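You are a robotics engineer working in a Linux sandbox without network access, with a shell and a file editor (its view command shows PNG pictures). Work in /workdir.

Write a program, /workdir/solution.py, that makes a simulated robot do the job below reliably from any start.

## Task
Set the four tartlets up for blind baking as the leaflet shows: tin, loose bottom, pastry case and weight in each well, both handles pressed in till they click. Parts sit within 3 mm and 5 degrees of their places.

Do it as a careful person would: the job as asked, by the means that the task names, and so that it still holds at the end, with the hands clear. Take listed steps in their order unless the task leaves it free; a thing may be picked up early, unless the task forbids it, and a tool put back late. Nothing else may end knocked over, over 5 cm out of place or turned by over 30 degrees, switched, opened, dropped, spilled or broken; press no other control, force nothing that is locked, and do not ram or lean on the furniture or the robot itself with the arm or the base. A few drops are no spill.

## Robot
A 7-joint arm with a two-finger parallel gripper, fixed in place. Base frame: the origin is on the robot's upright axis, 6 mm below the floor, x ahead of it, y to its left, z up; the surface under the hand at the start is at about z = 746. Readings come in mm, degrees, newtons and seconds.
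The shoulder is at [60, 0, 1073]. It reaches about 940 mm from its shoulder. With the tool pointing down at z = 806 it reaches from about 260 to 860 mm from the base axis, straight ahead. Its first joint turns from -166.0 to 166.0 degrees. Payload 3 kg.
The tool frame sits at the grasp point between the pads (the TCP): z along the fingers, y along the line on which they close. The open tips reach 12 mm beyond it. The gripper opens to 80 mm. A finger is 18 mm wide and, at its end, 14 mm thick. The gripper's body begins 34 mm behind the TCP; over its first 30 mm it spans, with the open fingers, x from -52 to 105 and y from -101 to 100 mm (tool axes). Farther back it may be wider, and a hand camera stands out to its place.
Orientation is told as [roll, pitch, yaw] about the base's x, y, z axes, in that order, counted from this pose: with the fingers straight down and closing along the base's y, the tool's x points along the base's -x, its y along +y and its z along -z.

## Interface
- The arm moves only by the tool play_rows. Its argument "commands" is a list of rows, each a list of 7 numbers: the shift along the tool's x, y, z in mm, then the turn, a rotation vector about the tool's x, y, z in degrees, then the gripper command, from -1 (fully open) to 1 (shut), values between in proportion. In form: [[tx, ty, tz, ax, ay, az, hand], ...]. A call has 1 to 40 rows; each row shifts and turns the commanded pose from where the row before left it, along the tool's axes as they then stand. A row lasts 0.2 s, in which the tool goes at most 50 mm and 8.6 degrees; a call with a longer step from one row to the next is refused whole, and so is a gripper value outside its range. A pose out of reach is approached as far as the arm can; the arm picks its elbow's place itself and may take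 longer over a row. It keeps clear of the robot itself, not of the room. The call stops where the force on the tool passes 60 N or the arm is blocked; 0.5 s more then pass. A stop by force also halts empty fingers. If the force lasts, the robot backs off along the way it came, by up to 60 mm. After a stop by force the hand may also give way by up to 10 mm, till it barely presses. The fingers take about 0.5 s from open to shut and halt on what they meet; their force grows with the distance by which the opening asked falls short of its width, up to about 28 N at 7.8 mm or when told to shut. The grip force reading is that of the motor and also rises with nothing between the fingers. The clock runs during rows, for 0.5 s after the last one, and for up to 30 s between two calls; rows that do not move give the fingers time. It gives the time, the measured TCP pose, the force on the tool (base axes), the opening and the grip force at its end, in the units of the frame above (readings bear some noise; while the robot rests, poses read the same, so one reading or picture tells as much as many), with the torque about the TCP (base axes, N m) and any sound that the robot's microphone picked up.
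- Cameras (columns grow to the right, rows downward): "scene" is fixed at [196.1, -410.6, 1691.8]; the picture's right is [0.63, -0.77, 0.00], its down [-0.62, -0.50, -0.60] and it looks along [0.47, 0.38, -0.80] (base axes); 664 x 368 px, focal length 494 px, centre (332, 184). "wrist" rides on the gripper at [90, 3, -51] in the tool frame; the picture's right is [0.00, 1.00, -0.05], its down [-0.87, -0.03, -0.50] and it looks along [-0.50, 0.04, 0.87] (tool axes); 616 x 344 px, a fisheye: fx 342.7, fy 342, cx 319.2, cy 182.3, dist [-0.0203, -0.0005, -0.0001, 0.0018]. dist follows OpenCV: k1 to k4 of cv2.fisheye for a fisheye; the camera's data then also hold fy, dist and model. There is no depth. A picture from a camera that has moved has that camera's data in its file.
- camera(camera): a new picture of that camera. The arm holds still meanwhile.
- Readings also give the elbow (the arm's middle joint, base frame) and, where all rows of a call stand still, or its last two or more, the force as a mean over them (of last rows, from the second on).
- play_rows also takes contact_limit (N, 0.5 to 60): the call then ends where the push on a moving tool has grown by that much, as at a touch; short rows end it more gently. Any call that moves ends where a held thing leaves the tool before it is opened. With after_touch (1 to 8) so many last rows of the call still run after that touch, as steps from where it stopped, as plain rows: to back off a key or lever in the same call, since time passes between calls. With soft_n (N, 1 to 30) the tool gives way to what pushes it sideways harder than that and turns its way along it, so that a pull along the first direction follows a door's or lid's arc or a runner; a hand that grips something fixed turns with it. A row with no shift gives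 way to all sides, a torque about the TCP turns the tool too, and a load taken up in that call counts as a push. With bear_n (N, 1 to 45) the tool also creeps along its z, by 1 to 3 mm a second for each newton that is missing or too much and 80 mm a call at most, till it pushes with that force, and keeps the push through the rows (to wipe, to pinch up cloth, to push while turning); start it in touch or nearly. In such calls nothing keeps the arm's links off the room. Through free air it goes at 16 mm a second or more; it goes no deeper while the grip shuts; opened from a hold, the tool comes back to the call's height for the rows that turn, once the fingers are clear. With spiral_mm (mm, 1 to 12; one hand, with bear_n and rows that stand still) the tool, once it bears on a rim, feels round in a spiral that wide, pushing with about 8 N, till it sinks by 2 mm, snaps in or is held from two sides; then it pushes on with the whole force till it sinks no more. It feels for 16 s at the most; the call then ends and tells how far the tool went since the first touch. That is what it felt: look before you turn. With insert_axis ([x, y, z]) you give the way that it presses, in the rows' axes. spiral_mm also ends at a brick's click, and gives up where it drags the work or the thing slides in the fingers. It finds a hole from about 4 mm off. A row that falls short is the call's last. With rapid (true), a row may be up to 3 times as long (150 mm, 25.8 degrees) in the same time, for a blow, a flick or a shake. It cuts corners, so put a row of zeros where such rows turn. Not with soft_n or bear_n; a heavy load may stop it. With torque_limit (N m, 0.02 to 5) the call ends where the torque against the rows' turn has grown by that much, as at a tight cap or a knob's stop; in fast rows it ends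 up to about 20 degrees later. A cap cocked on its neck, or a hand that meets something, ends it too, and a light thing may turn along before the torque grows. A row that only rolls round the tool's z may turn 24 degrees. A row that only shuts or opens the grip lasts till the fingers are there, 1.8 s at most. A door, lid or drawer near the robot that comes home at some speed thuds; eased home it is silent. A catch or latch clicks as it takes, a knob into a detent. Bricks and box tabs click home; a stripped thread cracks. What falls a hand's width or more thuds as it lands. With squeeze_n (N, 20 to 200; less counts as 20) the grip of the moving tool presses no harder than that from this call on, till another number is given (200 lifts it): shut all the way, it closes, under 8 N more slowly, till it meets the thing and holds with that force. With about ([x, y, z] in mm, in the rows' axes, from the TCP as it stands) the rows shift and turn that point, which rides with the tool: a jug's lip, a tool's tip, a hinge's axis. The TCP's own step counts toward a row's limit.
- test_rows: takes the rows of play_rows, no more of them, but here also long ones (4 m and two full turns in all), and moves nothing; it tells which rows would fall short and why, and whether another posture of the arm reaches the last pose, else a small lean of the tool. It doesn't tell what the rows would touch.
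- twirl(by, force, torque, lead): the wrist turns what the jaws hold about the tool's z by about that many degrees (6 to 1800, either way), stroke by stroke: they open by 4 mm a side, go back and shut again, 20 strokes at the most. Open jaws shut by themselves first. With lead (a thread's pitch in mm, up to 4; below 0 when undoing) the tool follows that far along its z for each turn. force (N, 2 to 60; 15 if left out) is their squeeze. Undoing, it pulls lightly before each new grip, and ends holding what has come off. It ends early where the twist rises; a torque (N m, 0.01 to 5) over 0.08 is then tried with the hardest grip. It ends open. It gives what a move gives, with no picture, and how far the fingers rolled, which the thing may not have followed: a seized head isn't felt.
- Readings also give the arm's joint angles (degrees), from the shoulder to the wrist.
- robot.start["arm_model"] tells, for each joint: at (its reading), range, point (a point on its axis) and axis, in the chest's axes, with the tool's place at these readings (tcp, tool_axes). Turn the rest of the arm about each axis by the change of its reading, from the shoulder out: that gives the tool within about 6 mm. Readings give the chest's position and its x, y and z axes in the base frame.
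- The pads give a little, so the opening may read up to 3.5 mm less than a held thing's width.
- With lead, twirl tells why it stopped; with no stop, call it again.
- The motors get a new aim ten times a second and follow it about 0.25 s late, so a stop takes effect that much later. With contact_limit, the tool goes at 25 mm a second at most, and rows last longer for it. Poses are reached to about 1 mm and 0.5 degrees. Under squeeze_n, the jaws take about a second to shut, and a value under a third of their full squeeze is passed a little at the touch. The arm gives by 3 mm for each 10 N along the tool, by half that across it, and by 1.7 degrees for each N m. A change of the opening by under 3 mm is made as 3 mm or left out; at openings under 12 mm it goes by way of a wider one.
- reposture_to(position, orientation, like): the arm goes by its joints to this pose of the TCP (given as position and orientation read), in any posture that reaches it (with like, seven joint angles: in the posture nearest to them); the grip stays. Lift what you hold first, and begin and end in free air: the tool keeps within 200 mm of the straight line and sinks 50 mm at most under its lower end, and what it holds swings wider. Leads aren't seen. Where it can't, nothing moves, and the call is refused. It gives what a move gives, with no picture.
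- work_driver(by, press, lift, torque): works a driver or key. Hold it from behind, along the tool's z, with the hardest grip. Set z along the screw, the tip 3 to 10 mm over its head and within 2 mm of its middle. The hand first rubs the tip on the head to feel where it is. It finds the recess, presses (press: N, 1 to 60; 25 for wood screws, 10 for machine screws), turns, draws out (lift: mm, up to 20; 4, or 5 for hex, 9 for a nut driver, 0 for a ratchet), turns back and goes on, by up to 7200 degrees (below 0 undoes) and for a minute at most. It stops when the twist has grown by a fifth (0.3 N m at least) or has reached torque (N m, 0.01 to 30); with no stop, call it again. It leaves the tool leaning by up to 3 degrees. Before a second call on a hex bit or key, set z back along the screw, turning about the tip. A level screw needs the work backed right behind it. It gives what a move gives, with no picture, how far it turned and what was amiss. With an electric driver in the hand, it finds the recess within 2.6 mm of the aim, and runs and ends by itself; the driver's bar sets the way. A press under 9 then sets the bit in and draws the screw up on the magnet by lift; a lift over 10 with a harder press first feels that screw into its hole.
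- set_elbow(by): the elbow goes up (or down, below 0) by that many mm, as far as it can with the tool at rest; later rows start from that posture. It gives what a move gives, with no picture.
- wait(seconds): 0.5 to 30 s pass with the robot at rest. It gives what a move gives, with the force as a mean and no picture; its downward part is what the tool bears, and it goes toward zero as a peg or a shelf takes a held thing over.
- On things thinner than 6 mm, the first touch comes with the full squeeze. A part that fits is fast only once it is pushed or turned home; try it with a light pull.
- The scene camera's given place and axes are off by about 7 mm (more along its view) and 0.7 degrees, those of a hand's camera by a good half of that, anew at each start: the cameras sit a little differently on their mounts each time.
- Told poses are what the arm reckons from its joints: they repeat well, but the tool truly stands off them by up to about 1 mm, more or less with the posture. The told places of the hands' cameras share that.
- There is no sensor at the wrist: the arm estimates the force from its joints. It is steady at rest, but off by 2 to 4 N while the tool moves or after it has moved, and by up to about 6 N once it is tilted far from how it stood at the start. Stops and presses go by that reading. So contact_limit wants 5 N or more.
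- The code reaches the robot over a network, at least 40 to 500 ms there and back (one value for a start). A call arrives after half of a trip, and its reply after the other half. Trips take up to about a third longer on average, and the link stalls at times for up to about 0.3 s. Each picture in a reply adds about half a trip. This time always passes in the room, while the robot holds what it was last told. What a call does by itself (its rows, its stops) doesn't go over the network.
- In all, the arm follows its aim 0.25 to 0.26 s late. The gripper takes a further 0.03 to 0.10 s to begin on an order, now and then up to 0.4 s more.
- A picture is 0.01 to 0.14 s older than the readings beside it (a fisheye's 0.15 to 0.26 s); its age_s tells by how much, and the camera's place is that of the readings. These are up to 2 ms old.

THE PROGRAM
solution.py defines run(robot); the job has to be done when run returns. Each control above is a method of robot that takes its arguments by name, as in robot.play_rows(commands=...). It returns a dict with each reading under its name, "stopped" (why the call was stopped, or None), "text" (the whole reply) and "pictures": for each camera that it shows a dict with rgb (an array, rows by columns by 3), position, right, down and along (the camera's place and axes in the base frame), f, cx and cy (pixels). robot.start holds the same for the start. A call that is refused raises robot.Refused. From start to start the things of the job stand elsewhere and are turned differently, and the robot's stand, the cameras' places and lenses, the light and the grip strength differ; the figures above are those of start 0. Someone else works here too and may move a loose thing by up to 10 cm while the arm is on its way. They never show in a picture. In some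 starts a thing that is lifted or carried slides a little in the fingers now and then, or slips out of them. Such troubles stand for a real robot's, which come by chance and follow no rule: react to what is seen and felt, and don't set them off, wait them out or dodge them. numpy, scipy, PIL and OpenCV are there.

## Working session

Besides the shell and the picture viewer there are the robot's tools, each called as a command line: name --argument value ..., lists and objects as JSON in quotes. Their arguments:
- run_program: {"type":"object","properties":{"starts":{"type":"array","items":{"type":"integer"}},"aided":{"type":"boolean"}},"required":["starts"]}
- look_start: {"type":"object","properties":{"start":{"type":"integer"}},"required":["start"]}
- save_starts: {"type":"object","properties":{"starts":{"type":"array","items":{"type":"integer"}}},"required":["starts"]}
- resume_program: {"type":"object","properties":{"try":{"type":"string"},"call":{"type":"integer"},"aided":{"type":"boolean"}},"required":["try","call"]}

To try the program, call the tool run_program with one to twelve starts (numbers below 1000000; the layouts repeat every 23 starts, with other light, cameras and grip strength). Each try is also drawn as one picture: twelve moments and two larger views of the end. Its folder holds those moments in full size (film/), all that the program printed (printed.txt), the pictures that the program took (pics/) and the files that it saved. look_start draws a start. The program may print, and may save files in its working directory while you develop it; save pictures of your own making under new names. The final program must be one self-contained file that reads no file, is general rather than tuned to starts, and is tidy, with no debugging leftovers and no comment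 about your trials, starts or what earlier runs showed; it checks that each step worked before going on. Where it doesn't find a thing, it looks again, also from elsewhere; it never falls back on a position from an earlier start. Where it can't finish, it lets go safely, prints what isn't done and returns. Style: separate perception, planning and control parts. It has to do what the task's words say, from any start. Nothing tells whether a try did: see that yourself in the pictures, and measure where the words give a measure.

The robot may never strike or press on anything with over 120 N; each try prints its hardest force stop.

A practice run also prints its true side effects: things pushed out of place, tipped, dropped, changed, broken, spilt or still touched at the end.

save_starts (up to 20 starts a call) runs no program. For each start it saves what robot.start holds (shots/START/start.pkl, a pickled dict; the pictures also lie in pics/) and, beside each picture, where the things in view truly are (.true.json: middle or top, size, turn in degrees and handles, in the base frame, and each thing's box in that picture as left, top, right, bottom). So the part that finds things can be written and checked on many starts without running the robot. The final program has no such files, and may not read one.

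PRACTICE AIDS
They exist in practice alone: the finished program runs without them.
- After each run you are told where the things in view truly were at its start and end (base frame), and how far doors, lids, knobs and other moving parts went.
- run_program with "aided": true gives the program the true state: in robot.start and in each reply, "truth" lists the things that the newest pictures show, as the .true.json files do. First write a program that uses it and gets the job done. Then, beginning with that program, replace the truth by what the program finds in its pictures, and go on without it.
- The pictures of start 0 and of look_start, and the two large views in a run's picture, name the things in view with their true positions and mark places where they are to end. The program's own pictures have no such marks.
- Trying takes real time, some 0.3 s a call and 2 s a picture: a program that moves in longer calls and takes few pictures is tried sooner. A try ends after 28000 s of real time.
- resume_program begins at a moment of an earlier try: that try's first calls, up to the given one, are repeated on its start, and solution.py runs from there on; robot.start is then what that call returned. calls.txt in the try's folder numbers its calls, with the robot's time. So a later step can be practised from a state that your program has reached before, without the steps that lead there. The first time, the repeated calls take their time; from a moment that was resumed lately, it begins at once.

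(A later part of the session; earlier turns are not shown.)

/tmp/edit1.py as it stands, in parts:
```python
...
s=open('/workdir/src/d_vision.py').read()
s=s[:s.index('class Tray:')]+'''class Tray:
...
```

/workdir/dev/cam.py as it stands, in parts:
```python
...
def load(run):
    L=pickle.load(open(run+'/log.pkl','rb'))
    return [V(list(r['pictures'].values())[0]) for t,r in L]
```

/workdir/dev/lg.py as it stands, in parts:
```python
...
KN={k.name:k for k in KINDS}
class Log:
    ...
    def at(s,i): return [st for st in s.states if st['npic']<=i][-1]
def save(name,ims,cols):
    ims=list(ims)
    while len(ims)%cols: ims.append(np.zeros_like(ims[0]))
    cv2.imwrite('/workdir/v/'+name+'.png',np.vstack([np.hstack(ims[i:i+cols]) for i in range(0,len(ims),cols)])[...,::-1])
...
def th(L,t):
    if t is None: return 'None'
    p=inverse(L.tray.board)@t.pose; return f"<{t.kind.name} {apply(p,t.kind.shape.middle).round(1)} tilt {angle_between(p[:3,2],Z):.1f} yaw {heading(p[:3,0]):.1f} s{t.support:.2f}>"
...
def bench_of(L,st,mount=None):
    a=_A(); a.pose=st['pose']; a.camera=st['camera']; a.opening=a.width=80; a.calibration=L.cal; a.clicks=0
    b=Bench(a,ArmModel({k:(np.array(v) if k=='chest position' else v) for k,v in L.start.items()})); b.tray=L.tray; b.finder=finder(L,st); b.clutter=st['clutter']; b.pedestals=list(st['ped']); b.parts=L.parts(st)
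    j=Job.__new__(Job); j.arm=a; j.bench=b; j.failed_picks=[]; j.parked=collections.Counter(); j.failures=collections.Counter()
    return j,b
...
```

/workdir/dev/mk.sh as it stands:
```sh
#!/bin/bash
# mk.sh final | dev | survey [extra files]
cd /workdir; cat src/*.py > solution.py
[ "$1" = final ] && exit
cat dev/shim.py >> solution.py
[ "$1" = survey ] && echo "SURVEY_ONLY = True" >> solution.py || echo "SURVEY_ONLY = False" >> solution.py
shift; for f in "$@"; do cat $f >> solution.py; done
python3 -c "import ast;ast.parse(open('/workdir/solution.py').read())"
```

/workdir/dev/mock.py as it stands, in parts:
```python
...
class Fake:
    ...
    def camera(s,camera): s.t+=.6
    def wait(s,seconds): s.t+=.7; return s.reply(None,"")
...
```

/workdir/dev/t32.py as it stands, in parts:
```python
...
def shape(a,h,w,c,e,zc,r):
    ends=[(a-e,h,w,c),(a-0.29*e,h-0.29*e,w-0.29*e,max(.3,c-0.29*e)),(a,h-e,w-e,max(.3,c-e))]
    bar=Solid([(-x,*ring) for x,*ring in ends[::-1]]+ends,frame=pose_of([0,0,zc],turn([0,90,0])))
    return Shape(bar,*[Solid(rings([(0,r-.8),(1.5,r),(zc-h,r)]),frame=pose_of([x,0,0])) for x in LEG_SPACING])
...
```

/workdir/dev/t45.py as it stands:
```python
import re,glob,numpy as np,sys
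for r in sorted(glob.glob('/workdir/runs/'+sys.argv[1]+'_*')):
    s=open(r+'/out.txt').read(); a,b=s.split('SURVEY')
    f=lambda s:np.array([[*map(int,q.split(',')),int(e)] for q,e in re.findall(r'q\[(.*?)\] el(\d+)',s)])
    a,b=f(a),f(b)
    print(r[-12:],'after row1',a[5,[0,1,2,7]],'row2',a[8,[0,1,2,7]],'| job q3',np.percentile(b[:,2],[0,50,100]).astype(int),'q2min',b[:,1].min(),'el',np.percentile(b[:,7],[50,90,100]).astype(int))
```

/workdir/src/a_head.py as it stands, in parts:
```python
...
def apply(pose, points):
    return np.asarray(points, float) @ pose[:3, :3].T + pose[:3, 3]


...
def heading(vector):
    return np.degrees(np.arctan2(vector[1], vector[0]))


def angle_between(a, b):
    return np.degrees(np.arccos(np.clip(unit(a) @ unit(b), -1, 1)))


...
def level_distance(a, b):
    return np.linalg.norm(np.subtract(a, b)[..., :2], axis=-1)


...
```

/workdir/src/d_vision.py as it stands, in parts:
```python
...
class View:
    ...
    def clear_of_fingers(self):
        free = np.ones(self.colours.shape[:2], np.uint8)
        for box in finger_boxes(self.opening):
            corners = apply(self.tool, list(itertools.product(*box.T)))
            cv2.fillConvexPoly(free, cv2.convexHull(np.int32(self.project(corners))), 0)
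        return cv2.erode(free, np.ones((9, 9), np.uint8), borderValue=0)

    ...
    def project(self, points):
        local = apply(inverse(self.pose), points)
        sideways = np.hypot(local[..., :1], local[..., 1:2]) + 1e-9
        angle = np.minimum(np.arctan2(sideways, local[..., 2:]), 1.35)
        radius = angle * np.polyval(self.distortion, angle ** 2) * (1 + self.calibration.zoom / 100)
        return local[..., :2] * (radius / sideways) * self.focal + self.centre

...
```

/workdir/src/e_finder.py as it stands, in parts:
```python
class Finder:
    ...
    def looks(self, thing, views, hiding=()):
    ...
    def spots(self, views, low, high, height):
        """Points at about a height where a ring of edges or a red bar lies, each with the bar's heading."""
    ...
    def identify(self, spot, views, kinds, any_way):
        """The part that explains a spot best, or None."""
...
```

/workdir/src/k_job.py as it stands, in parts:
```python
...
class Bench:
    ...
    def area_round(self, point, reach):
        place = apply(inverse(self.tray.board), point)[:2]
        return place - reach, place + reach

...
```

```bash
cd /workdir/dev && cat > t51.py <<'E'
from lg import *
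rows=[]
for d in sorted(glob.glob('/workdir/runs/01[2-7]_*')):
    try: L=pickle.load(open(d+'/log.pkl','rb'))
    except Exception: continue
    for i,(p,tool,op,truth) in enumerate(L['pics']):
        for x in truth:
            if 'bottom' in x['name']:
                l=apply(inverse(tool),x['centre'])
                if np.linalg.norm(l)<16: rows.append((x['name'][:5],round(l[2],1),op,x['tilt'],round(angle_between(tool[:3,2],-Z)),d[-12:],i))
import pickle; pickle.dump(rows,open('/tmp/rows.pkl','wb'))
for k in ('squar','round'):
    r=sorted(x for x in rows if x[0]==k); print(k,len(r)); print(' '.join(f"{x[1]}:{x[2]}:{x[3]}" for x in r))
E
OMP_NUM_THREADS=1 python3 t51.py
```

```text
squar 65
5.2:45.8:6 5.2:45.8:12 5.5:39.8:1 5.9:39.8:2 6.2:39.6:1 6.3:45.8:5 6.4:39.8:0 6.5:39.6:0 6.7:45.8:13 6.8:39.5:0 6.8:39.5:0 7.0:39.7:1 7.1:39.3:0 7.1:39.7:0 7.1:45.8:17 7.3:39.2:0 7.3:39.6:0 7.3:39.7:0 7.5:39.5:0 7.6:39.8:0 7.6:46.5:0 7.7:39.4:0 7.7:39.4:1 7.7:39.5:0 7.7:39.6:0 7.8:39.3:0 7.8:39.3:1 7.8:39.4:0 7.9:39.3:0 7.9:39.5:0 7.9:39.6:0 8.2:39.3:0 8.2:39.5:0 8.2:39.5:0 8.2:39.6:0 8.2:39.9:0 8.3:39.2:0 8.3:39.4:0 8.3:39.5:0 8.3:39.6:0 8.4:39.4:0 8.5:39.6:0 8.5:39.6:0 8.6:39.7:0 8.7:39.5:0 8.7:39.7:0 8.8:39.4:1 8.8:39.6:0 8.9:39.6:0 9.0:39.2:0 9.0:39.2:0 9.0:39.5:0 9.0:39.6:0 9.1:39.3:0 9.1:46.5:0 9.3:39.4:0 9.3:39.4:0 9.3:39.6:0 9.4:39.7:1 9.5:39.3:0 9.5:39.4:0 10.0:39.5:0 10.6:39.4:0 11.5:39.7:0 12.0:39.4:0
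round 57
6.3:39.5:1 6.5:39.0:0 6.9:38.9:0 7.1:39.4:0 7.2:38.5:0 7.2:39.0:0 7.2:39.0:0 7.3:38.2:4 7.3:39.0:1 7.5:39.2:0 7.5:39.2:0 7.6:38.9:0 7.7:39.2:0 7.8:38.9:0 7.8:39.0:8 7.8:39.2:0 7.9:38.7:0 7.9:38.9:0 7.9:38.9:0 7.9:39.2:0 7.9:39.2:0 8.0:38.1:0 8.0:38.9:0 8.1:38.9:1 8.1:39.0:0 8.2:38.9:0 8.2:38.9:0 8.2:38.9:0 8.2:39.3:0 8.3:38.9:0 8.3:38.9:0 8.3:39.0:0 8.4:38.9:0 8.5:39.1:0 8.5:39.2:0 8.5:39.2:0 8.6:39.0:0 8.6:39.0:1 8.6:39.3:0 8.6:39.3:0 8.8:37.4:0 8.8:38.9:0 8.8:39.0:0 8.9:38.9:0 8.9:39.0:0 8.9:39.2:0 8.9:39.3:0 9.1:39.3:0 9.2:38.8:0 9.3:39.2:0 9.4:39.2:0 9.7:39.2:0 9.8:39.2:0 10.2:38.8:0 12.0:38.8:1 12.4:38.7:0 12.9:38.8:0
```

```bash
cd /workdir && sed -n '/pic 52$/,/pic 75$/p' runs/017_start146/out.txt | grep -v '^    t' | grep -v '^    pic' | cut -c1-200 | head -40; cd dev; cat > t50.py <<'E'
from lg import *
L=Log('017_start146')
ims=[]
for i in (52,53,55,57):
    v=L.v(i); x=min([x for x in v.truth if 'bottom' in x['name']],key=lambda x:np.linalg.norm(np.array(x['centre'])-[670,-156,766])); print(i,x)
    c=v.project(np.array([[670,-156,766.]]))[0].astype(int)
    im=cv2.copyMakeBorder(v.rgb,200,200,200,200,0)[c[1]+200-75:c[1]+200+75,c[0]+100:c[0]+300]
    if im.shape[:2]==(150,200): ims.append(cv2.resize(im,None,fx=3,fy=3,interpolation=cv2.INTER_CUBIC))
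save('a',ims,2)
E
OMP_NUM_THREADS=1 python3 t50.py
```

```text
  FIND [51, 52, 53] ['square bottom'] []
  FIND [51, 52, 53] ['square bottom'] []
  refit [56, 55, 52] <square case [ 67.5 158.7   3.6] tilt 0.0 yaw 43.5 s1.36> -> <square case [ 67.5 158.5   3.6] tilt 0.0 yaw 44.0 s1.23> ERR [ 0.2 -0.9  0.1] tilt 0 dyaw 1 
  refit [58, 59, 52] <square case [  -1.7 -168.4    3.6] tilt 0.0 yaw -22.9 s1.30> -> <square case [  -1.4 -168.4    3.6] tilt 0.0 yaw -22.7 s1.27> ERR [ 0.5 -0.4  0.1] tilt 0 dyaw -0 
  refit [56, 55, 54] <round case [-14.8 175.4   3.5] tilt 0.0 yaw 9.2 s1.28> -> <round case [-14.7 175.1   3.6] tilt 0.0 yaw 9.8 s1.17> ERR [ 0.3 -0.7  0.1] tilt 0 dyaw 0 
  refit [54, 55, 57] <round bottom [-108.1  263.9    6.3] tilt 0.0 yaw 8.4 s1.16> -> <round bottom [-107.7  264.     6.3] tilt 0.0 yaw 8.4 s1.12> ERR [ 1.2 -0.2  0.8] tilt 0 dyaw 0 
  refit [55, 56, 54] <round bottom [-14.3 266.5   6.3] tilt 0.0 yaw 8.3 s1.13> -> <round bottom [-14.1 266.2   6.3] tilt 0.0 yaw 8.4 s1.12> ERR [ 1.1 -0.6  0.8] tilt 0 dyaw 0 
  refit [59, 58, 60] <round case [  50.6 -376.8    3.5] tilt 0.0 yaw 7.2 s1.08> -> <round case [  50.6 -376.7    3.5] tilt 0.0 yaw 6.9 s1.07> ERR [-0.2 -1.1  0. ] tilt 0 dyaw -0 
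  refit [60, 57, 53] <round weight [-223.4 -284.2   -0.6] tilt 0.0 yaw 8.7 s1.06> -> <round weight [-223.6 -284.1   -0.6] tilt 0.0 yaw 8.9 s0.98> ERR [-0.  -0.7 -0.3] tilt 0 dyaw -0 
  refit [60, 52, 57] <round weight [ -95.  -322.9   11.3] tilt 0.0 yaw 8.5 s1.02> -> <round weight [ -95.1 -323.1   11.3] tilt 0.0 yaw 8.8 s1.01> ERR [-0.6 -0.8 -0.3] tilt 0 dyaw -0 
  refit [60, 57, 59] <handle [-139.3 -141.2    1.5] tilt 90.0 yaw 105.6 s1.02> -> <handle [-139.4 -141.1    1.5] tilt 90.0 yaw 105.8 s0.93>  
  refit [59, 58, 60] <square weight [ -48.5 -232.3   11.3] tilt 0.0 yaw 52.4 s1.01> -> <square weight [ -48.1 -232.4   11.3] tilt 0.0 yaw 51.9 s1.08> ERR [ 0.  -1.  -0.2] tilt 0 dyaw -0 
  refit [57, 54, 55] <square weight [-191.8  137.2   11.3] tilt 0.0 yaw 29.4 s1.00> -> <square weight [-191.7  137.3   11.3] tilt 0.0 yaw 29.4 s0.97> ERR [ 0.7 -0.4 -0.3] tilt 0 dyaw 0 
  refit [51] <handle [-214.2  406.3    9.5] tilt 180.0 yaw 88.1 s0.85> -> <handle [-216.   410.     9.5] tilt 180.0 yaw 88.7 s0.77>  
  FIND [51, 52, 53, 54, 55, 56, 57, 58, 59] ['square bottom'] []
  FIND [51, 52, 53, 54, 55, 56, 57, 58, 59] ['square bottom'] []
PART <round bottom [-14.1 266.2   6.3] tilt 0.0 yaw 8.3 s1.12>
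  plan direct cost 3.8 w40.9 o56 pick [-14.1 266.2  14.3] lean 0 tw 23
  refit [61] <round bottom [-14.1 266.2   6.3] tilt 0.0 yaw 8.3 s1.12> -> <round bottom [-14.5 266.3   6.3] tilt 0.0 yaw 8.3 s0.95> ERR [ 0.7 -0.5  0.8] tilt 0 dyaw -0 
  inhand 62 <round bottom [39.3 38.6 42.9] tilt 0.3 yaw 30.0 s0.88> (array([0. , 0. , 0.3]), array([ 0.2,  0. , -0. ])) ERR [-0.1 -0.6 -0.6] tilt 0 dyaw -0
  tray True [-0.2  0.3] 0.0
  refit [63] <round bottom [38.8 39.3  3. ] tilt 0.0 yaw 30.0 s0.95> -> <round bottom [39.  38.9  3. ] tilt 0.0 yaw 30.0 s1.11> ERR [ 0.6 -1.2  0.6] tilt 0 dyaw -0 
PART <round bottom [-107.7  264.     6.3] tilt 0.0 yaw 8.4 s1.12>
  plan direct cost 6.0 w40.9 o56 pick [-106.4  263.5   14.2] lean 10 tw 158
  refit [64] <round bottom [-107.7  264.     6.3] tilt 0.0 yaw 8.4 s1.12> -> <round bottom [-108.   263.6    6.3] tilt 0.0 yaw 8.4 s0.90> ERR [ 0.8 -0.5  0.8] tilt 0 dyaw 0 
  inhand 65 <round bottom [-39.1 -38.8  44.4] tilt 0.2 yaw 164.9 s0.89> (array([ 0.2, -0. ,  0.2]), array([-0.2, -0. ,  0.1])) ERR [ 0.  -0.7 -0.1] tilt 0 dyaw -0
  tray True [-0.  0.] -0.1
  refit [66] <round bottom [-39.1 -38.9   3.1] tilt 0.0 yaw 164.9 s0.90> -> None ERR [-2.9  0.2 -4.5] tilt 15 dyaw 0 [ 0.6  0.4 11.6  1.7]
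REVIEW [-39.1 -38.9   3.1] ()
  tray True [ 0.  -0.2] 0.1
  FIND [70, 71, 72] ['square bottom'] []
  FIND [70, 71, 72] ['square bottom'] []
52 {'name': 'square tin bottom', 'centre': [670.0, -157.0, 767.0], 'size': [41.0, 41.0, 2.0], 'yaw': 90.0, 'tilt': 28, 'foot_top_z': [755.0, 778.0]}
53 {'name': 'square tin bottom', 'centre': [670.0, -157.0, 767.0], 'size': [41.0, 41.0, 2.0], 'yaw': 90.0, 'tilt': 28, 'foot_top_z': [755.0, 778.0]}
55 {'name': 'square tin bottom', 'centre': [670.0, -157.0, 767.0], 'size': [41.0, 41.0, 2.0], 'yaw': 90.0, 'tilt': 28, 'foot_top_z': [755.0, 778.0]}
57 {'name': 'square tin bottom', 'centre': [670.0, -157.0, 767.0], 'size': [41.0, 41.0, 2.0], 'yaw': 90.0, 'tilt': 28, 'foot_top_z': [755.0, 778.0]}
```

View /workdir/v/a.png

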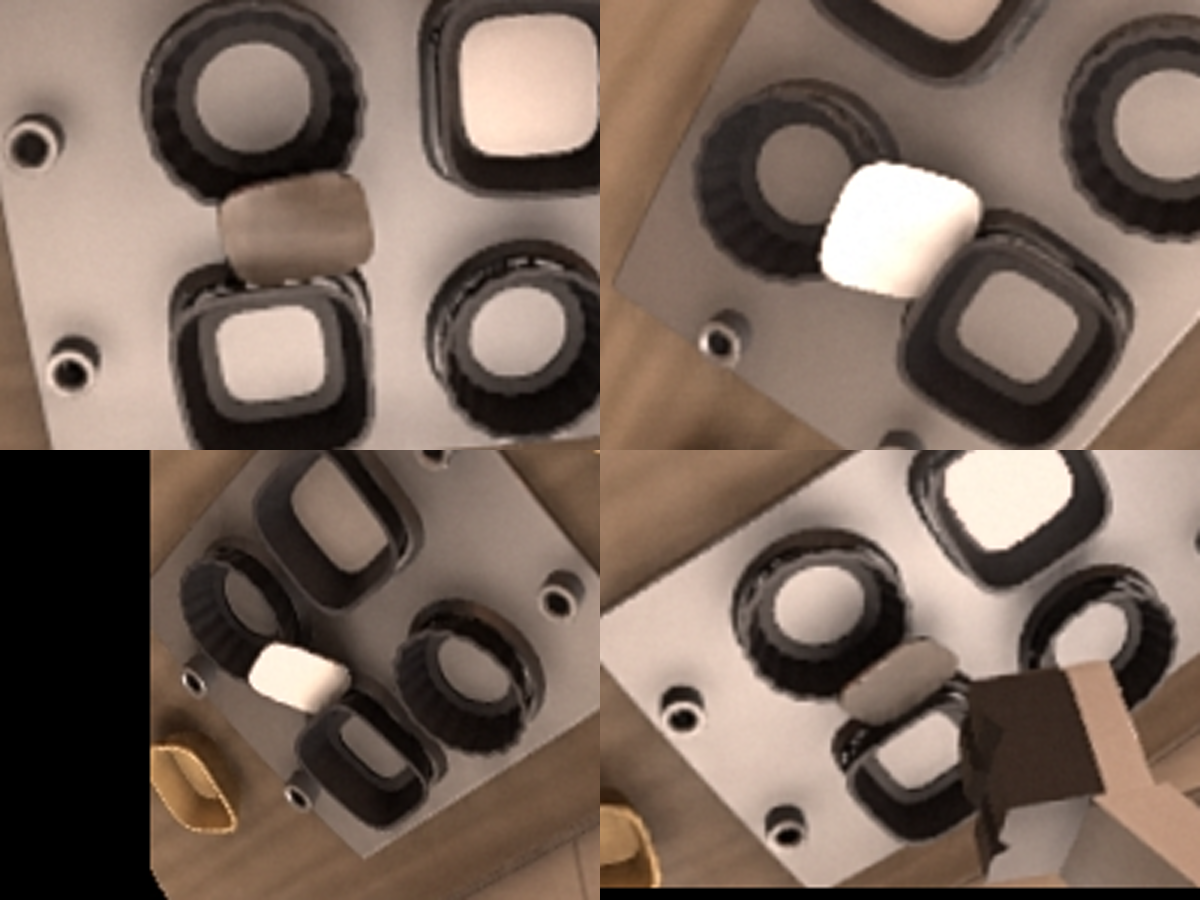

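```bash
cd /workdir; sed -n '/^class Plane/,/^class Tray/p' src/d_vision.py; cd dev; cat > t52.py <<'E'
from lg import *
import time
L=Log('017_start146'); st=L.at(53); j,b=bench_of(L,st); F=b.finder
P=np.array([670,-157,767.])
for idx in ((52,53),(70,71,72)):
    views=[L.v(i) for i in idx]
    for v in views: v.free=v.clear_of_fingers()
    for h in (2,20,42):
        sp=F.spots(views,*b.area_round(P,150),h); print(idx,h,len(sp),sorted(round(level_distance(s[0],P)) for s in sp)[:4])
    t=F.identify((P+[2,2,3],None),views,[KN['square bottom']],True); print(th(L,t), t and F.looks(t,views))
E
OMP_NUM_THREADS=1 python3 t52.py
```

```text
class Plane:
    """A grid of points on a level plane, onto which pictures are laid to be seen from straight above."""

    def __init__(self, frame, low, high, height, cell):
        x, y = np.meshgrid(np.arange(low[0], high[0], cell), np.arange(low[1], high[1], cell))
        self.local, self.cell = np.dstack([x, y, np.full(x.shape, height)]), cell
        self.points = apply(frame, self.local)

    def colours(self, view):
        """The picture on the plane, and a weight that is 0 where it isn't seen and grows with the view's steepness."""
        pixels = view.project(self.points)
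        steepness = np.maximum(unit(view.eye - self.points)[..., 2], 0) ** 4
        return view.sample(view.colours, pixels), view.sample(view.free, pixels, cv2.INTER_NEAREST) * steepness

    def mean(self, views, measure):
        """The mean over the views of what measure makes of their colours."""
        total, weights = 0, 0.03
        for view in views:
            colours, weight = self.colours(view)
            total, weights = total + np.atleast_3d(measure(colours)) * weight[..., None], weights + weight[..., None]
        return np.float32(total / weights)

    def match(self, field, points, tangents, blur):
        """How well an outline fits the edge field, for each place of its origin."""
        half = int(np.abs(points[:, :2]).max() / self.cell + 3 * blur / self.cell) + 2
        kernel = np.zeros((2 * half + 1, 2 * half + 1, 2), np.float32)
        columns, rows = np.int32(np.round(points[:, :2] / self.cell)).T + half
        along, across = tangents[:, :2].T
        np.add.at(kernel, (rows, columns), np.stack([across ** 2 - along ** 2, -2 * along * across], -1) / len(points))
        kernel = cv2.GaussianBlur(kernel, (0, 0), blur / self.cell)
        return sum(cv2.filter2D(field[..., k], -1, kernel[..., k], borderType=cv2.BORDER_CONSTANT) for k in (0, 1))

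    def peaks(self, scores, least, apart):
        """The places (row, column) that score best in their surroundings, the best first."""
        found = np.argwhere((scores == ndimage.maximum_filter(scores, int(2 * apart / self.cell))) & (scores > least))
        return sorted(map(tuple, found), key=lambda place: -scores[place])


class Tray:
(52, 53) 2 10 [3, 41, 45, 58]
(52, 53) 20 10 [2, 38, 42, 77]
(52, 53) 42 7 [36, 40, 73, 81]
<square bottom [ -4.3 -29.5  16.6] tilt 27.9 yaw 10.9 s0.85> [-0.03 -0.01  1.55  0.15]
(70, 71, 72) 2 11 [34, 47, 60, 78]
(70, 71, 72) 20 9 [34, 39, 77, 78]
(70, 71, 72) 42 5 [30, 47, 78, 78]
None None
```

```bash
cd /workdir; grep -a ' q\[' runs/017_start142/out.txt | sed 's/F\[.*q\[/q[/' | cut -c1-130 | head -32; echo; grep -a ' q\[' runs/017_start150/out.txt | sed 's/F\[.*q\[/q[/' | cut -c1-130 | head -24; sed -n '30,54p' runs/017_start142/calls.txt | tr '\n' ';'; python3 -c "
import pickle;s=pickle.load(open('runs/017_start142/log.pkl','rb'))['start'];print(s['joint angles'],s['position'],s['arm_model']['range'])"
```

```text
    t3 n6 [ 354.1 -477.2 1130.5] lean 30 tw 0 e0.8/0.1 q[-56,13,7,91,-21,97,-48] el6  
    t6 n5 [ 354.2 -285.1 1129.7] lean 30 tw 0 e0.1/0.3 q[-48,-10,11,119,-13,95,-36] el12  
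    t9 n5 [ 353.5  -92.2 1130.1] lean 30 tw 0 e1.3/0.3 q[-42,-27,24,133,2,101,-24] el68  
    t12 n5 [ 354.5   97.7 1129.2] lean 30 tw 0 e1.3/0.2 q[-33,-33,37,132,20,105,-6] el122  
    t15 n5 [ 354.7  292.1 1130.4] lean 30 tw 0 e1.4/0.1 q[-32,-24,58,120,33,102,16] el114  
    t18 n5 [ 354.8  483.4 1128.8] lean 29 tw 0 e1.2/0.4 q[-72,-24,110,93,42,100,34] el93  
    t23 n7 [ 593.5  403.4 1144.2] lean 16 tw 1 e1.2/0.2 q[-113,-45,117,58,46,109,17] el84  
    t26 n6 [ 592.9  203.4 1145.7] lean 16 tw 1 e0.5/0.2 q[-102,-30,103,89,32,99,-1] el116  
    t29 n6 [ 592.8    2.4 1145.8] lean 16 tw 1 e1.1/0.3 q[-110,-24,96,97,22,96,-18] el106  
    t31 n5 [ 592.9 -196.5 1146.2] lean 16 tw 1 e1.0/0.3 q[-141,-30,104,88,22,98,-38] el115  
    t34 n6 [ 592.7 -333.7 1145.8] lean 16 tw 1 e63.1/0.4 q[-163,-55,91,69,45,111,-59] el160  
    t40 n5 [ 593.5 -341.2 1149.7] lean 15 tw 0 e81.4/32.7 q[-163,-56,91,68,45,109,-59] el160  
    t43 n6 [ 585.1 -123.5 1114.2] lean 55 tw -2 e0.9/0.4 q[-155,-65,97,54,28,144,-49] el126  
    t47 n8 [ 588.5  169.3 1114.4] lean 55 tw -1 e1.0/0.3 q[-138,-62,102,47,59,154,-6] el97  
    t51 n6 [ 677.7  269.2 1148.7] lean 20 tw 8 e0.9/0.2 q[-126,-56,97,55,70,119,-6] el109  
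    t58 n16 [ 20.   10.3 159.3] lean 25 tw -1 e2.4/0.4 q[-153,-76,100,60,61,109,-33] el146  
    t61 n8 [  9.   36.3 151.6] lean 10 tw -57 e0.8/0.4 q[-136,-78,93,87,74,95,15] el253  
    t68 n11 [-27.7   4.1 128.9] lean 3 tw 2 e1.0/0.2 q[-131,-69,100,103,72,79,-51] el268  
    t72 n13 [  -4.1 -102.1  143.5] lean 16 tw 92 e1.1/0.1 q[-158,-62,112,84,66,87,-145] el173  
    t76 n6 [ -3.3  20.  154.9] lean 25 tw 90 e1.3/0.2 q[-122,-76,98,100,55,66,-124] el291  
    t79 n5 [ 0.7 89.6 47.2] lean 0 tw 90 e0.9/0.1 q[-128,-70,112,100,72,65,-129] el243  
    t87 n10 [-123.6  314.5  191. ] lean 26 tw 27 e1.6/0.1 q[-98,-70,93,98,52,101,-42] el268  
    t90 n5 [ -2.1 305.8 214.3] lean 9 tw 4 e1.9/0.3 q[-113,-67,95,87,71,94,-22] el223  
    t95 n10 [ 58.2 169.9 190.5] lean 26 tw -27 e0.8/0.2 q[-150,-70,108,55,74,111,6] el109  
    t100 n10 [-140.9  -19.9  189.5] lean 26 tw -27 e0.9/0.3 q[-134,-65,92,106,60,106,-31] el273  
    t103 n8 [   1.4 -146.   198.9] lean 16 tw -5 e38.8/4.6 q[-163,-80,89,62,71,108,-43] el173  
    t105 n5 [   2.2 -147.6  200.5] lean 16 tw -5 e132.5/10.6 q[-163,-80,88,62,71,107,-43] el173  
    t108 n6 [-123.6 -265.2  188.9] lean 25 tw 28 e1.2/0.4 q[-155,-82,89,90,57,87,-92] el284  
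    t122 n9 [   9.1 -213.3  101.6] lean 8 tw 6 e78.3/12.7 q[-163,-90,89,70,82,90,-58] el214  
    t131 n22 [ 84.3 429.2 100.8] lean 35 tw 151 e3.5/0.3 q[-108,-86,105,74,57,49,-139] el211  
    t135 n6 [129.1 421.6  52.3] lean 21 tw -169 e1.1/0.3 q[-129,-85,116,49,54,56,-178] el95  
    t141 n5 [126.9 423.2  59.5] lean 22 tw -169 e0.4/0.0 q[-127,-84,116,52,54,55,-179] el104  

    t4 n8 [ 365.9  476.2 1138.9] lean 21 tw -0 e0.4/0.1 q[35,11,18,92,10,92,53] el15  
    t7 n5 [ 366.   283.3 1139.5] lean 21 tw -0 e0.7/0.3 q[26,-13,10,120,11,91,35] el14  
    t10 n5 [ 366.6   91.2 1139.8] lean 21 tw -0 e1.1/0.1 q[19,-28,-3,134,0,95,17] el11  
    t14 n5 [ 366.8 -100.5 1139.8] lean 21 tw 0 e1.0/0.4 q[11,-31,-19,135,-15,95,-2] el65  
    t17 n5 [ 365.8 -292.  1139.3] lean 21 tw -0 e0.4/0.1 q[5,-20,-36,123,-25,90,-23] el69  
    t21 n5 [ 365.4 -484.1 1138.9] lean 21 tw -0 e0.8/0.1 q[-4,11,-51,98,-10,82,-53] el39  
    t25 n7 [ 603.1 -405.8 1156.8] lean 8 tw -2 e1.4/0.5 q[-6,31,-41,69,12,89,-42] el56  
    t29 n6 [ 602.6 -204.9 1157.4] lean 8 tw -2 e0.3/0.4 q[16,8,-37,96,-1,81,-19] el22  
    t33 n6 [ 601.8   -4.5 1157. ] lean 8 tw -1 e0.7/0.3 q[26,0,-26,103,-3,82,2] el2  
    t36 n6 [ 601.8  195.6 1156.9] lean 8 tw -1 e0.8/0.3 q[34,7,-15,94,0,85,20] el8  
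    t40 n5 [ 602.7  396.3 1156.7] lean 8 tw -2 e1.2/0.3 q[45,30,-14,62,7,96,34] el18  
    t48 n5 [ 589.2  218.4 1118.5] lean 46 tw 1 e0.7/0.4 q[24,40,-11,52,15,132,17] el13  
    t52 n8 [ 630.5  -75.4 1117.6] lean 48 tw 1 e0.4/0.1 q[7,44,-20,47,-2,134,-15] el21  
    t56 n7 [ 599.3 -342.  1121.5] lean 41 tw -2 e2.2/0.4 q[-10,44,-25,49,-13,117,-34] el27  
    t61 n6 [ 679.  -410.6 1171.6] lean 18 tw -9 e0.3/0.3 q[-14,33,-23,61,-3,78,-24] el29  
    t67 n15 [ 33.7   1.1 169.9] lean 17 tw -2 e1.2/0.3 q[4,44,-10,72,-1,78,-6] el20  
    t72 n11 [-11.1  21.1 166.8] lean 5 tw -77 e0.3/0.3 q[17,29,-22,102,8,52,64] el47  
    t79 n9 [-21.1  -5.  144.2] lean 8 tw -2 e0.7/0.3 q[3,25,-8,113,2,33,-9] el19  
    t84 n13 [  5.6 -99.9 158.5] lean 25 tw 87 e0.7/0.2 q[-32,39,17,86,14,62,-117] el39  
    t88 n6 [  5.1  32.1 165.3] lean 17 tw 90 e0.9/0.3 q[-1,26,2,106,-24,43,-77] el4  
    t92 n5 [-0.1 90.1 47.6] lean 0 tw 90 e0.2/0.5 q[-7,39,10,103,-11,38,-85] el32  
    t100 n10 [-111.5  314.7  198.9] lean 19 tw 27 e0.6/0.2 q[24,20,4,107,-12,69,3] el7  
    t105 n9 [ 75.4 285.9 196.6] lean 17 tw -29 e1.8/0.3 q[15,55,0,48,10,88,37] el1  
    t108 n5 [ 64.7 157.7 197.5] lean 17 tw -28 e0.9/0.1 q[7,47,-1,62,10,84,26] el3  
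30 31.3 s play_rows;31 32.4 s wait;32 32.4 s camera;33 34.2 s play_rows;34 35.2 s wait;35 35.3 s camera;36 37.5 s play_rows;37 38.3 s play_rows;38 39.4 s wait;39 39.4 s camera;40 40.2 s play_rows;41 41.3 s wait;42 41.3 s camera;43 43.2 s play_rows;44 44.3 s wait;45 44.3 s camera;46 47.3 s play_rows;47 48.3 s wait;48 48.4 s camera;49 49.2 s play_rows;50 51.1 s play_rows;51 52.1 s wait;52 52.2 s camera;53 57.6 s play_rows;54 58.7 s wait;[-59.7, -33.8, -0.6, 157.9, -0.4, 55.9, -60.0] [230.4, -299.9, 1027.5] [[-164.0, 164.0], [-99.0, 99.0], [-164.0, 164.0], [6.0, 174.0], [-164.0, 164.0], [-33.0, 179.0], [-209.0, 119.0]]
```

```bash
cd /workdir/dev; OMP_NUM_THREADS=1 python3 t45.py 017 | cut -c1-200; cat > x7.py <<'E'
class _Proxy:
    def __init__(s,r):
        s.r=r; s.start={**r.start,**r.wait(seconds=0.5)}; s.start['pictures']=r.camera(camera='wrist')['pictures']
    def __getattr__(s,k): return getattr(s.r,k)
def run(robot):
    robot=_Proxy(robot); r=robot.start
    def show(tag,r): print(tag,r['t'],r['position'],r['orientation'],np.int32(r['joint angles']).tolist(),r['elbow'],r['stopped'])
    show('start',r); q=r['joint angles']
    r=robot.set_elbow(by=300); show('elbow',r); print(r['text'][:300]); q=r['joint angles']
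    r=robot.reposture_to(position=r['position'],orientation=r['orientation'],like=[float(heading(r['position'])),20,0,q[3],0,q[5],q[6]]); show('repost',r); print(r['text'][:300])
    r=robot.set_elbow(by=300); show('elbow',r)
E
cd ..; dev/mk.sh dev dev/x7.py
```

```text
017_start142 after row1 [-72 -24 110  93] row2 [-110  -24   96  106] | job q3 [ 81  92 117] q2min -98 el [219 293 344]
017_start144 after row1 [27  9 27 19] row2 [-3  0  2  0] | job q3 [-17  11  53] q2min 6 el [ 34  98 131]
017_start146 after row1 [ 9 14 47 45] row2 [-23   3  23   6] | job q3 [-1 48 78] q2min 8 el [ 69 136 156]
017_start150 after row1 [ -4  11 -51  39] row2 [ 26   0 -26   2] | job q3 [-46   0  30] q2min 9 el [ 12  40 116]
017_start152 after row1 [33 11 20 15] row2 [ 2  1 -2  1] | job q3 [-34 -11  41] q2min 9 el [ 37  71 150]
017_start153 after row1 [17 12 37 32] row2 [-14   1  14   3] | job q3 [-44  13  37] q2min 7 el [ 44  77 118]
017_start155 after row1 [ -2  38 -51  71] row2 [ 57  14 -42  41] | job q3 [-39  -3  44] q2min -5 el [ 22  85 121]
017_start156 after row1 [ -2  16 -54  55] row2 [ 30   4 -30  10] | job q3 [-43  -3  35] q2min 4 el [19 50 90]
017_start157 after row1 [32 12 21 18] row2 [ 1  2 -1  1] | job q3 [-4 20 43] q2min 13 el [ 42  86 164]
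017_start158 after row1 [ 0 20 61 72] row2 [-40   2  41   9] | job q3 [-17  36  65] q2min 2 el [101 179 235]
017_start159 after row1 [-15  12 -39  35] row2 [ 17   3 -17   4] | job q3 [-26  12  51] q2min 5 el [ 30  69 151]
017_start160 after row1 [-20  11 -34  27] row2 [ 9  1 -9  1] | job q3 [-39  15  47] q2min 7 el [ 39  87 148]
```

resume_program --try "017_start142" --call 32

```text
start 142: the program ran to its end; ended at 40 s after 5 calls; force stops 0; side effects: none; picture: runs/021_start142/film.png
truly, at the start (base frame, mm): round tartlet tin middle [625.0, -500.0, 762.0], turned 170.0 degrees; round tin bottom middle [595.0, 52.0, 765.0], turned 107.0 degrees; round pastry case middle [788.0, 124.0, 763.0], turned -92.0 degrees; round pie weight middle [697.0, -502.0, 770.0], turned -17.0 degrees; square tartlet tin middle [768.0, -316.0, 762.0], turned -6.0 degrees; square tin bottom middle [685.0, 232.0, 765.0], turned 63.0 degrees; square pastry case middle [762.0, 45.0, 763.0], turned -158.0 degrees; square pie weight middle [661.0, -395.0, 770.0], turned -36.0 degrees; square tartlet tin middle [833.0, 281.0, 757.0], turned 51.0 degrees; square tin bottom middle [688.0, 132.0, 765.0], turned 81.0 degrees; square pastry case middle [675.0, 36.0, 763.0], turned -89.0 degrees; square pie weight middle [527.0, -66.0, 770.0], turned 74.0 degrees; round tartlet tin middle [817.0, -440.0, 762.0], turned -104.0 degrees; round tin bottom middle [591.0, 133.0, 765.0], turned 103.0 degrees; round pastry case middle [693.0, -287.0, 763.0], turned -162.0 degrees; round pie weight middle [484.0, -294.0, 764.0], turned 57.0 degrees
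truly, at the end (base frame, mm): round tartlet tin middle [625.0, -500.0, 762.0], turned 170.0 degrees; round tin bottom middle [595.0, 52.0, 765.0], turned 107.0 degrees; round pastry case middle [788.0, 124.0, 763.0], turned -92.0 degrees; round pie weight middle [697.0, -502.0, 770.0], turned -17.0 degrees; square tartlet tin middle [768.0, -316.0, 762.0], turned -6.0 degrees; square tin bottom middle [685.0, 232.0, 765.0], turned 63.0 degrees; square pastry case middle [762.0, 45.0, 763.0], turned -158.0 degrees; square pie weight middle [661.0, -395.0, 770.0], turned -36.0 degrees; square tartlet tin middle [833.0, 281.0, 757.0], turned 51.0 degrees; square tin bottom middle [688.0, 132.0, 765.0], turned 81.0 degrees; square pastry case middle [675.0, 36.0, 763.0], turned -89.0 degrees; square pie weight middle [527.0, -66.0, 770.0], turned 74.0 degrees; round tartlet tin middle [817.0, -440.0, 762.0], turned -104.0 degrees; round tin bottom middle [591.0, 133.0, 765.0], turned 103.0 degrees; round pastry case middle [693.0, -287.0, 763.0], turned -162.0 degrees; round pie weight middle [484.0, -294.0, 764.0], turned 57.0 degrees
start 33.5 [593.0, -196.5, 1146.3] [3.2, 15.7, 1.5] [-140, -30, 104, 88, 22, 98, -38] [248.1, 51.0, 1335.1] None
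elbow 34.7 [592.9, -196.6, 1146.4] [3.2, 15.7, 1.5] [-148, -21, 118, 89, 13, 95, -32] [227.9, 18.3, 1352.9] None
t: 34.7
position: [592.9, -196.6, 1146.4]
orientation: [3.2, 15.7, 1.5]
wrist_force: [-1.5, -1.0, 0.5]
torque: [0.02, 0.12, -0.18]
grip_width: 79.9
grasp_force: 0.0
joint angles: [-148.6, -21.4, 118.9, 89.0, 13.1, 95.7, -32.0]
elbow: [227.9, 18.3, 1352.9]
out of reach, approached as far as the arm c
repost 39.1 [593.0, -196.6, 1146.2] [3.1, 15.7, 1.3] [-18, 12, -1, 89, -2, 94, -20] [199.2, -47.0, 1365.1] None
t: 39.1
position: [593.0, -196.6, 1146.2]
orientation: [3.1, 15.7, 1.3]
wrist_force: [-1.4, -0.1, -0.2]
torque: [-0.11, 0.16, -0.02]
grip_width: 79.9
grasp_force: 0.0
joint angles: [-18.2, 12.1, -1.2, 89.4, -2.3, 94.2, -20.2]
elbow: [199.2, -47.0, 1365.1]
chest position: [-0.1, -0.0, 1072.9]
chest a
elbow 40.0 [592.9, -196.8, 1146.3] [3.1, 15.6, 1.3] [-18, 12, -1, 89, -2, 94, -20] [199.1, -48.0, 1365.0] None
```

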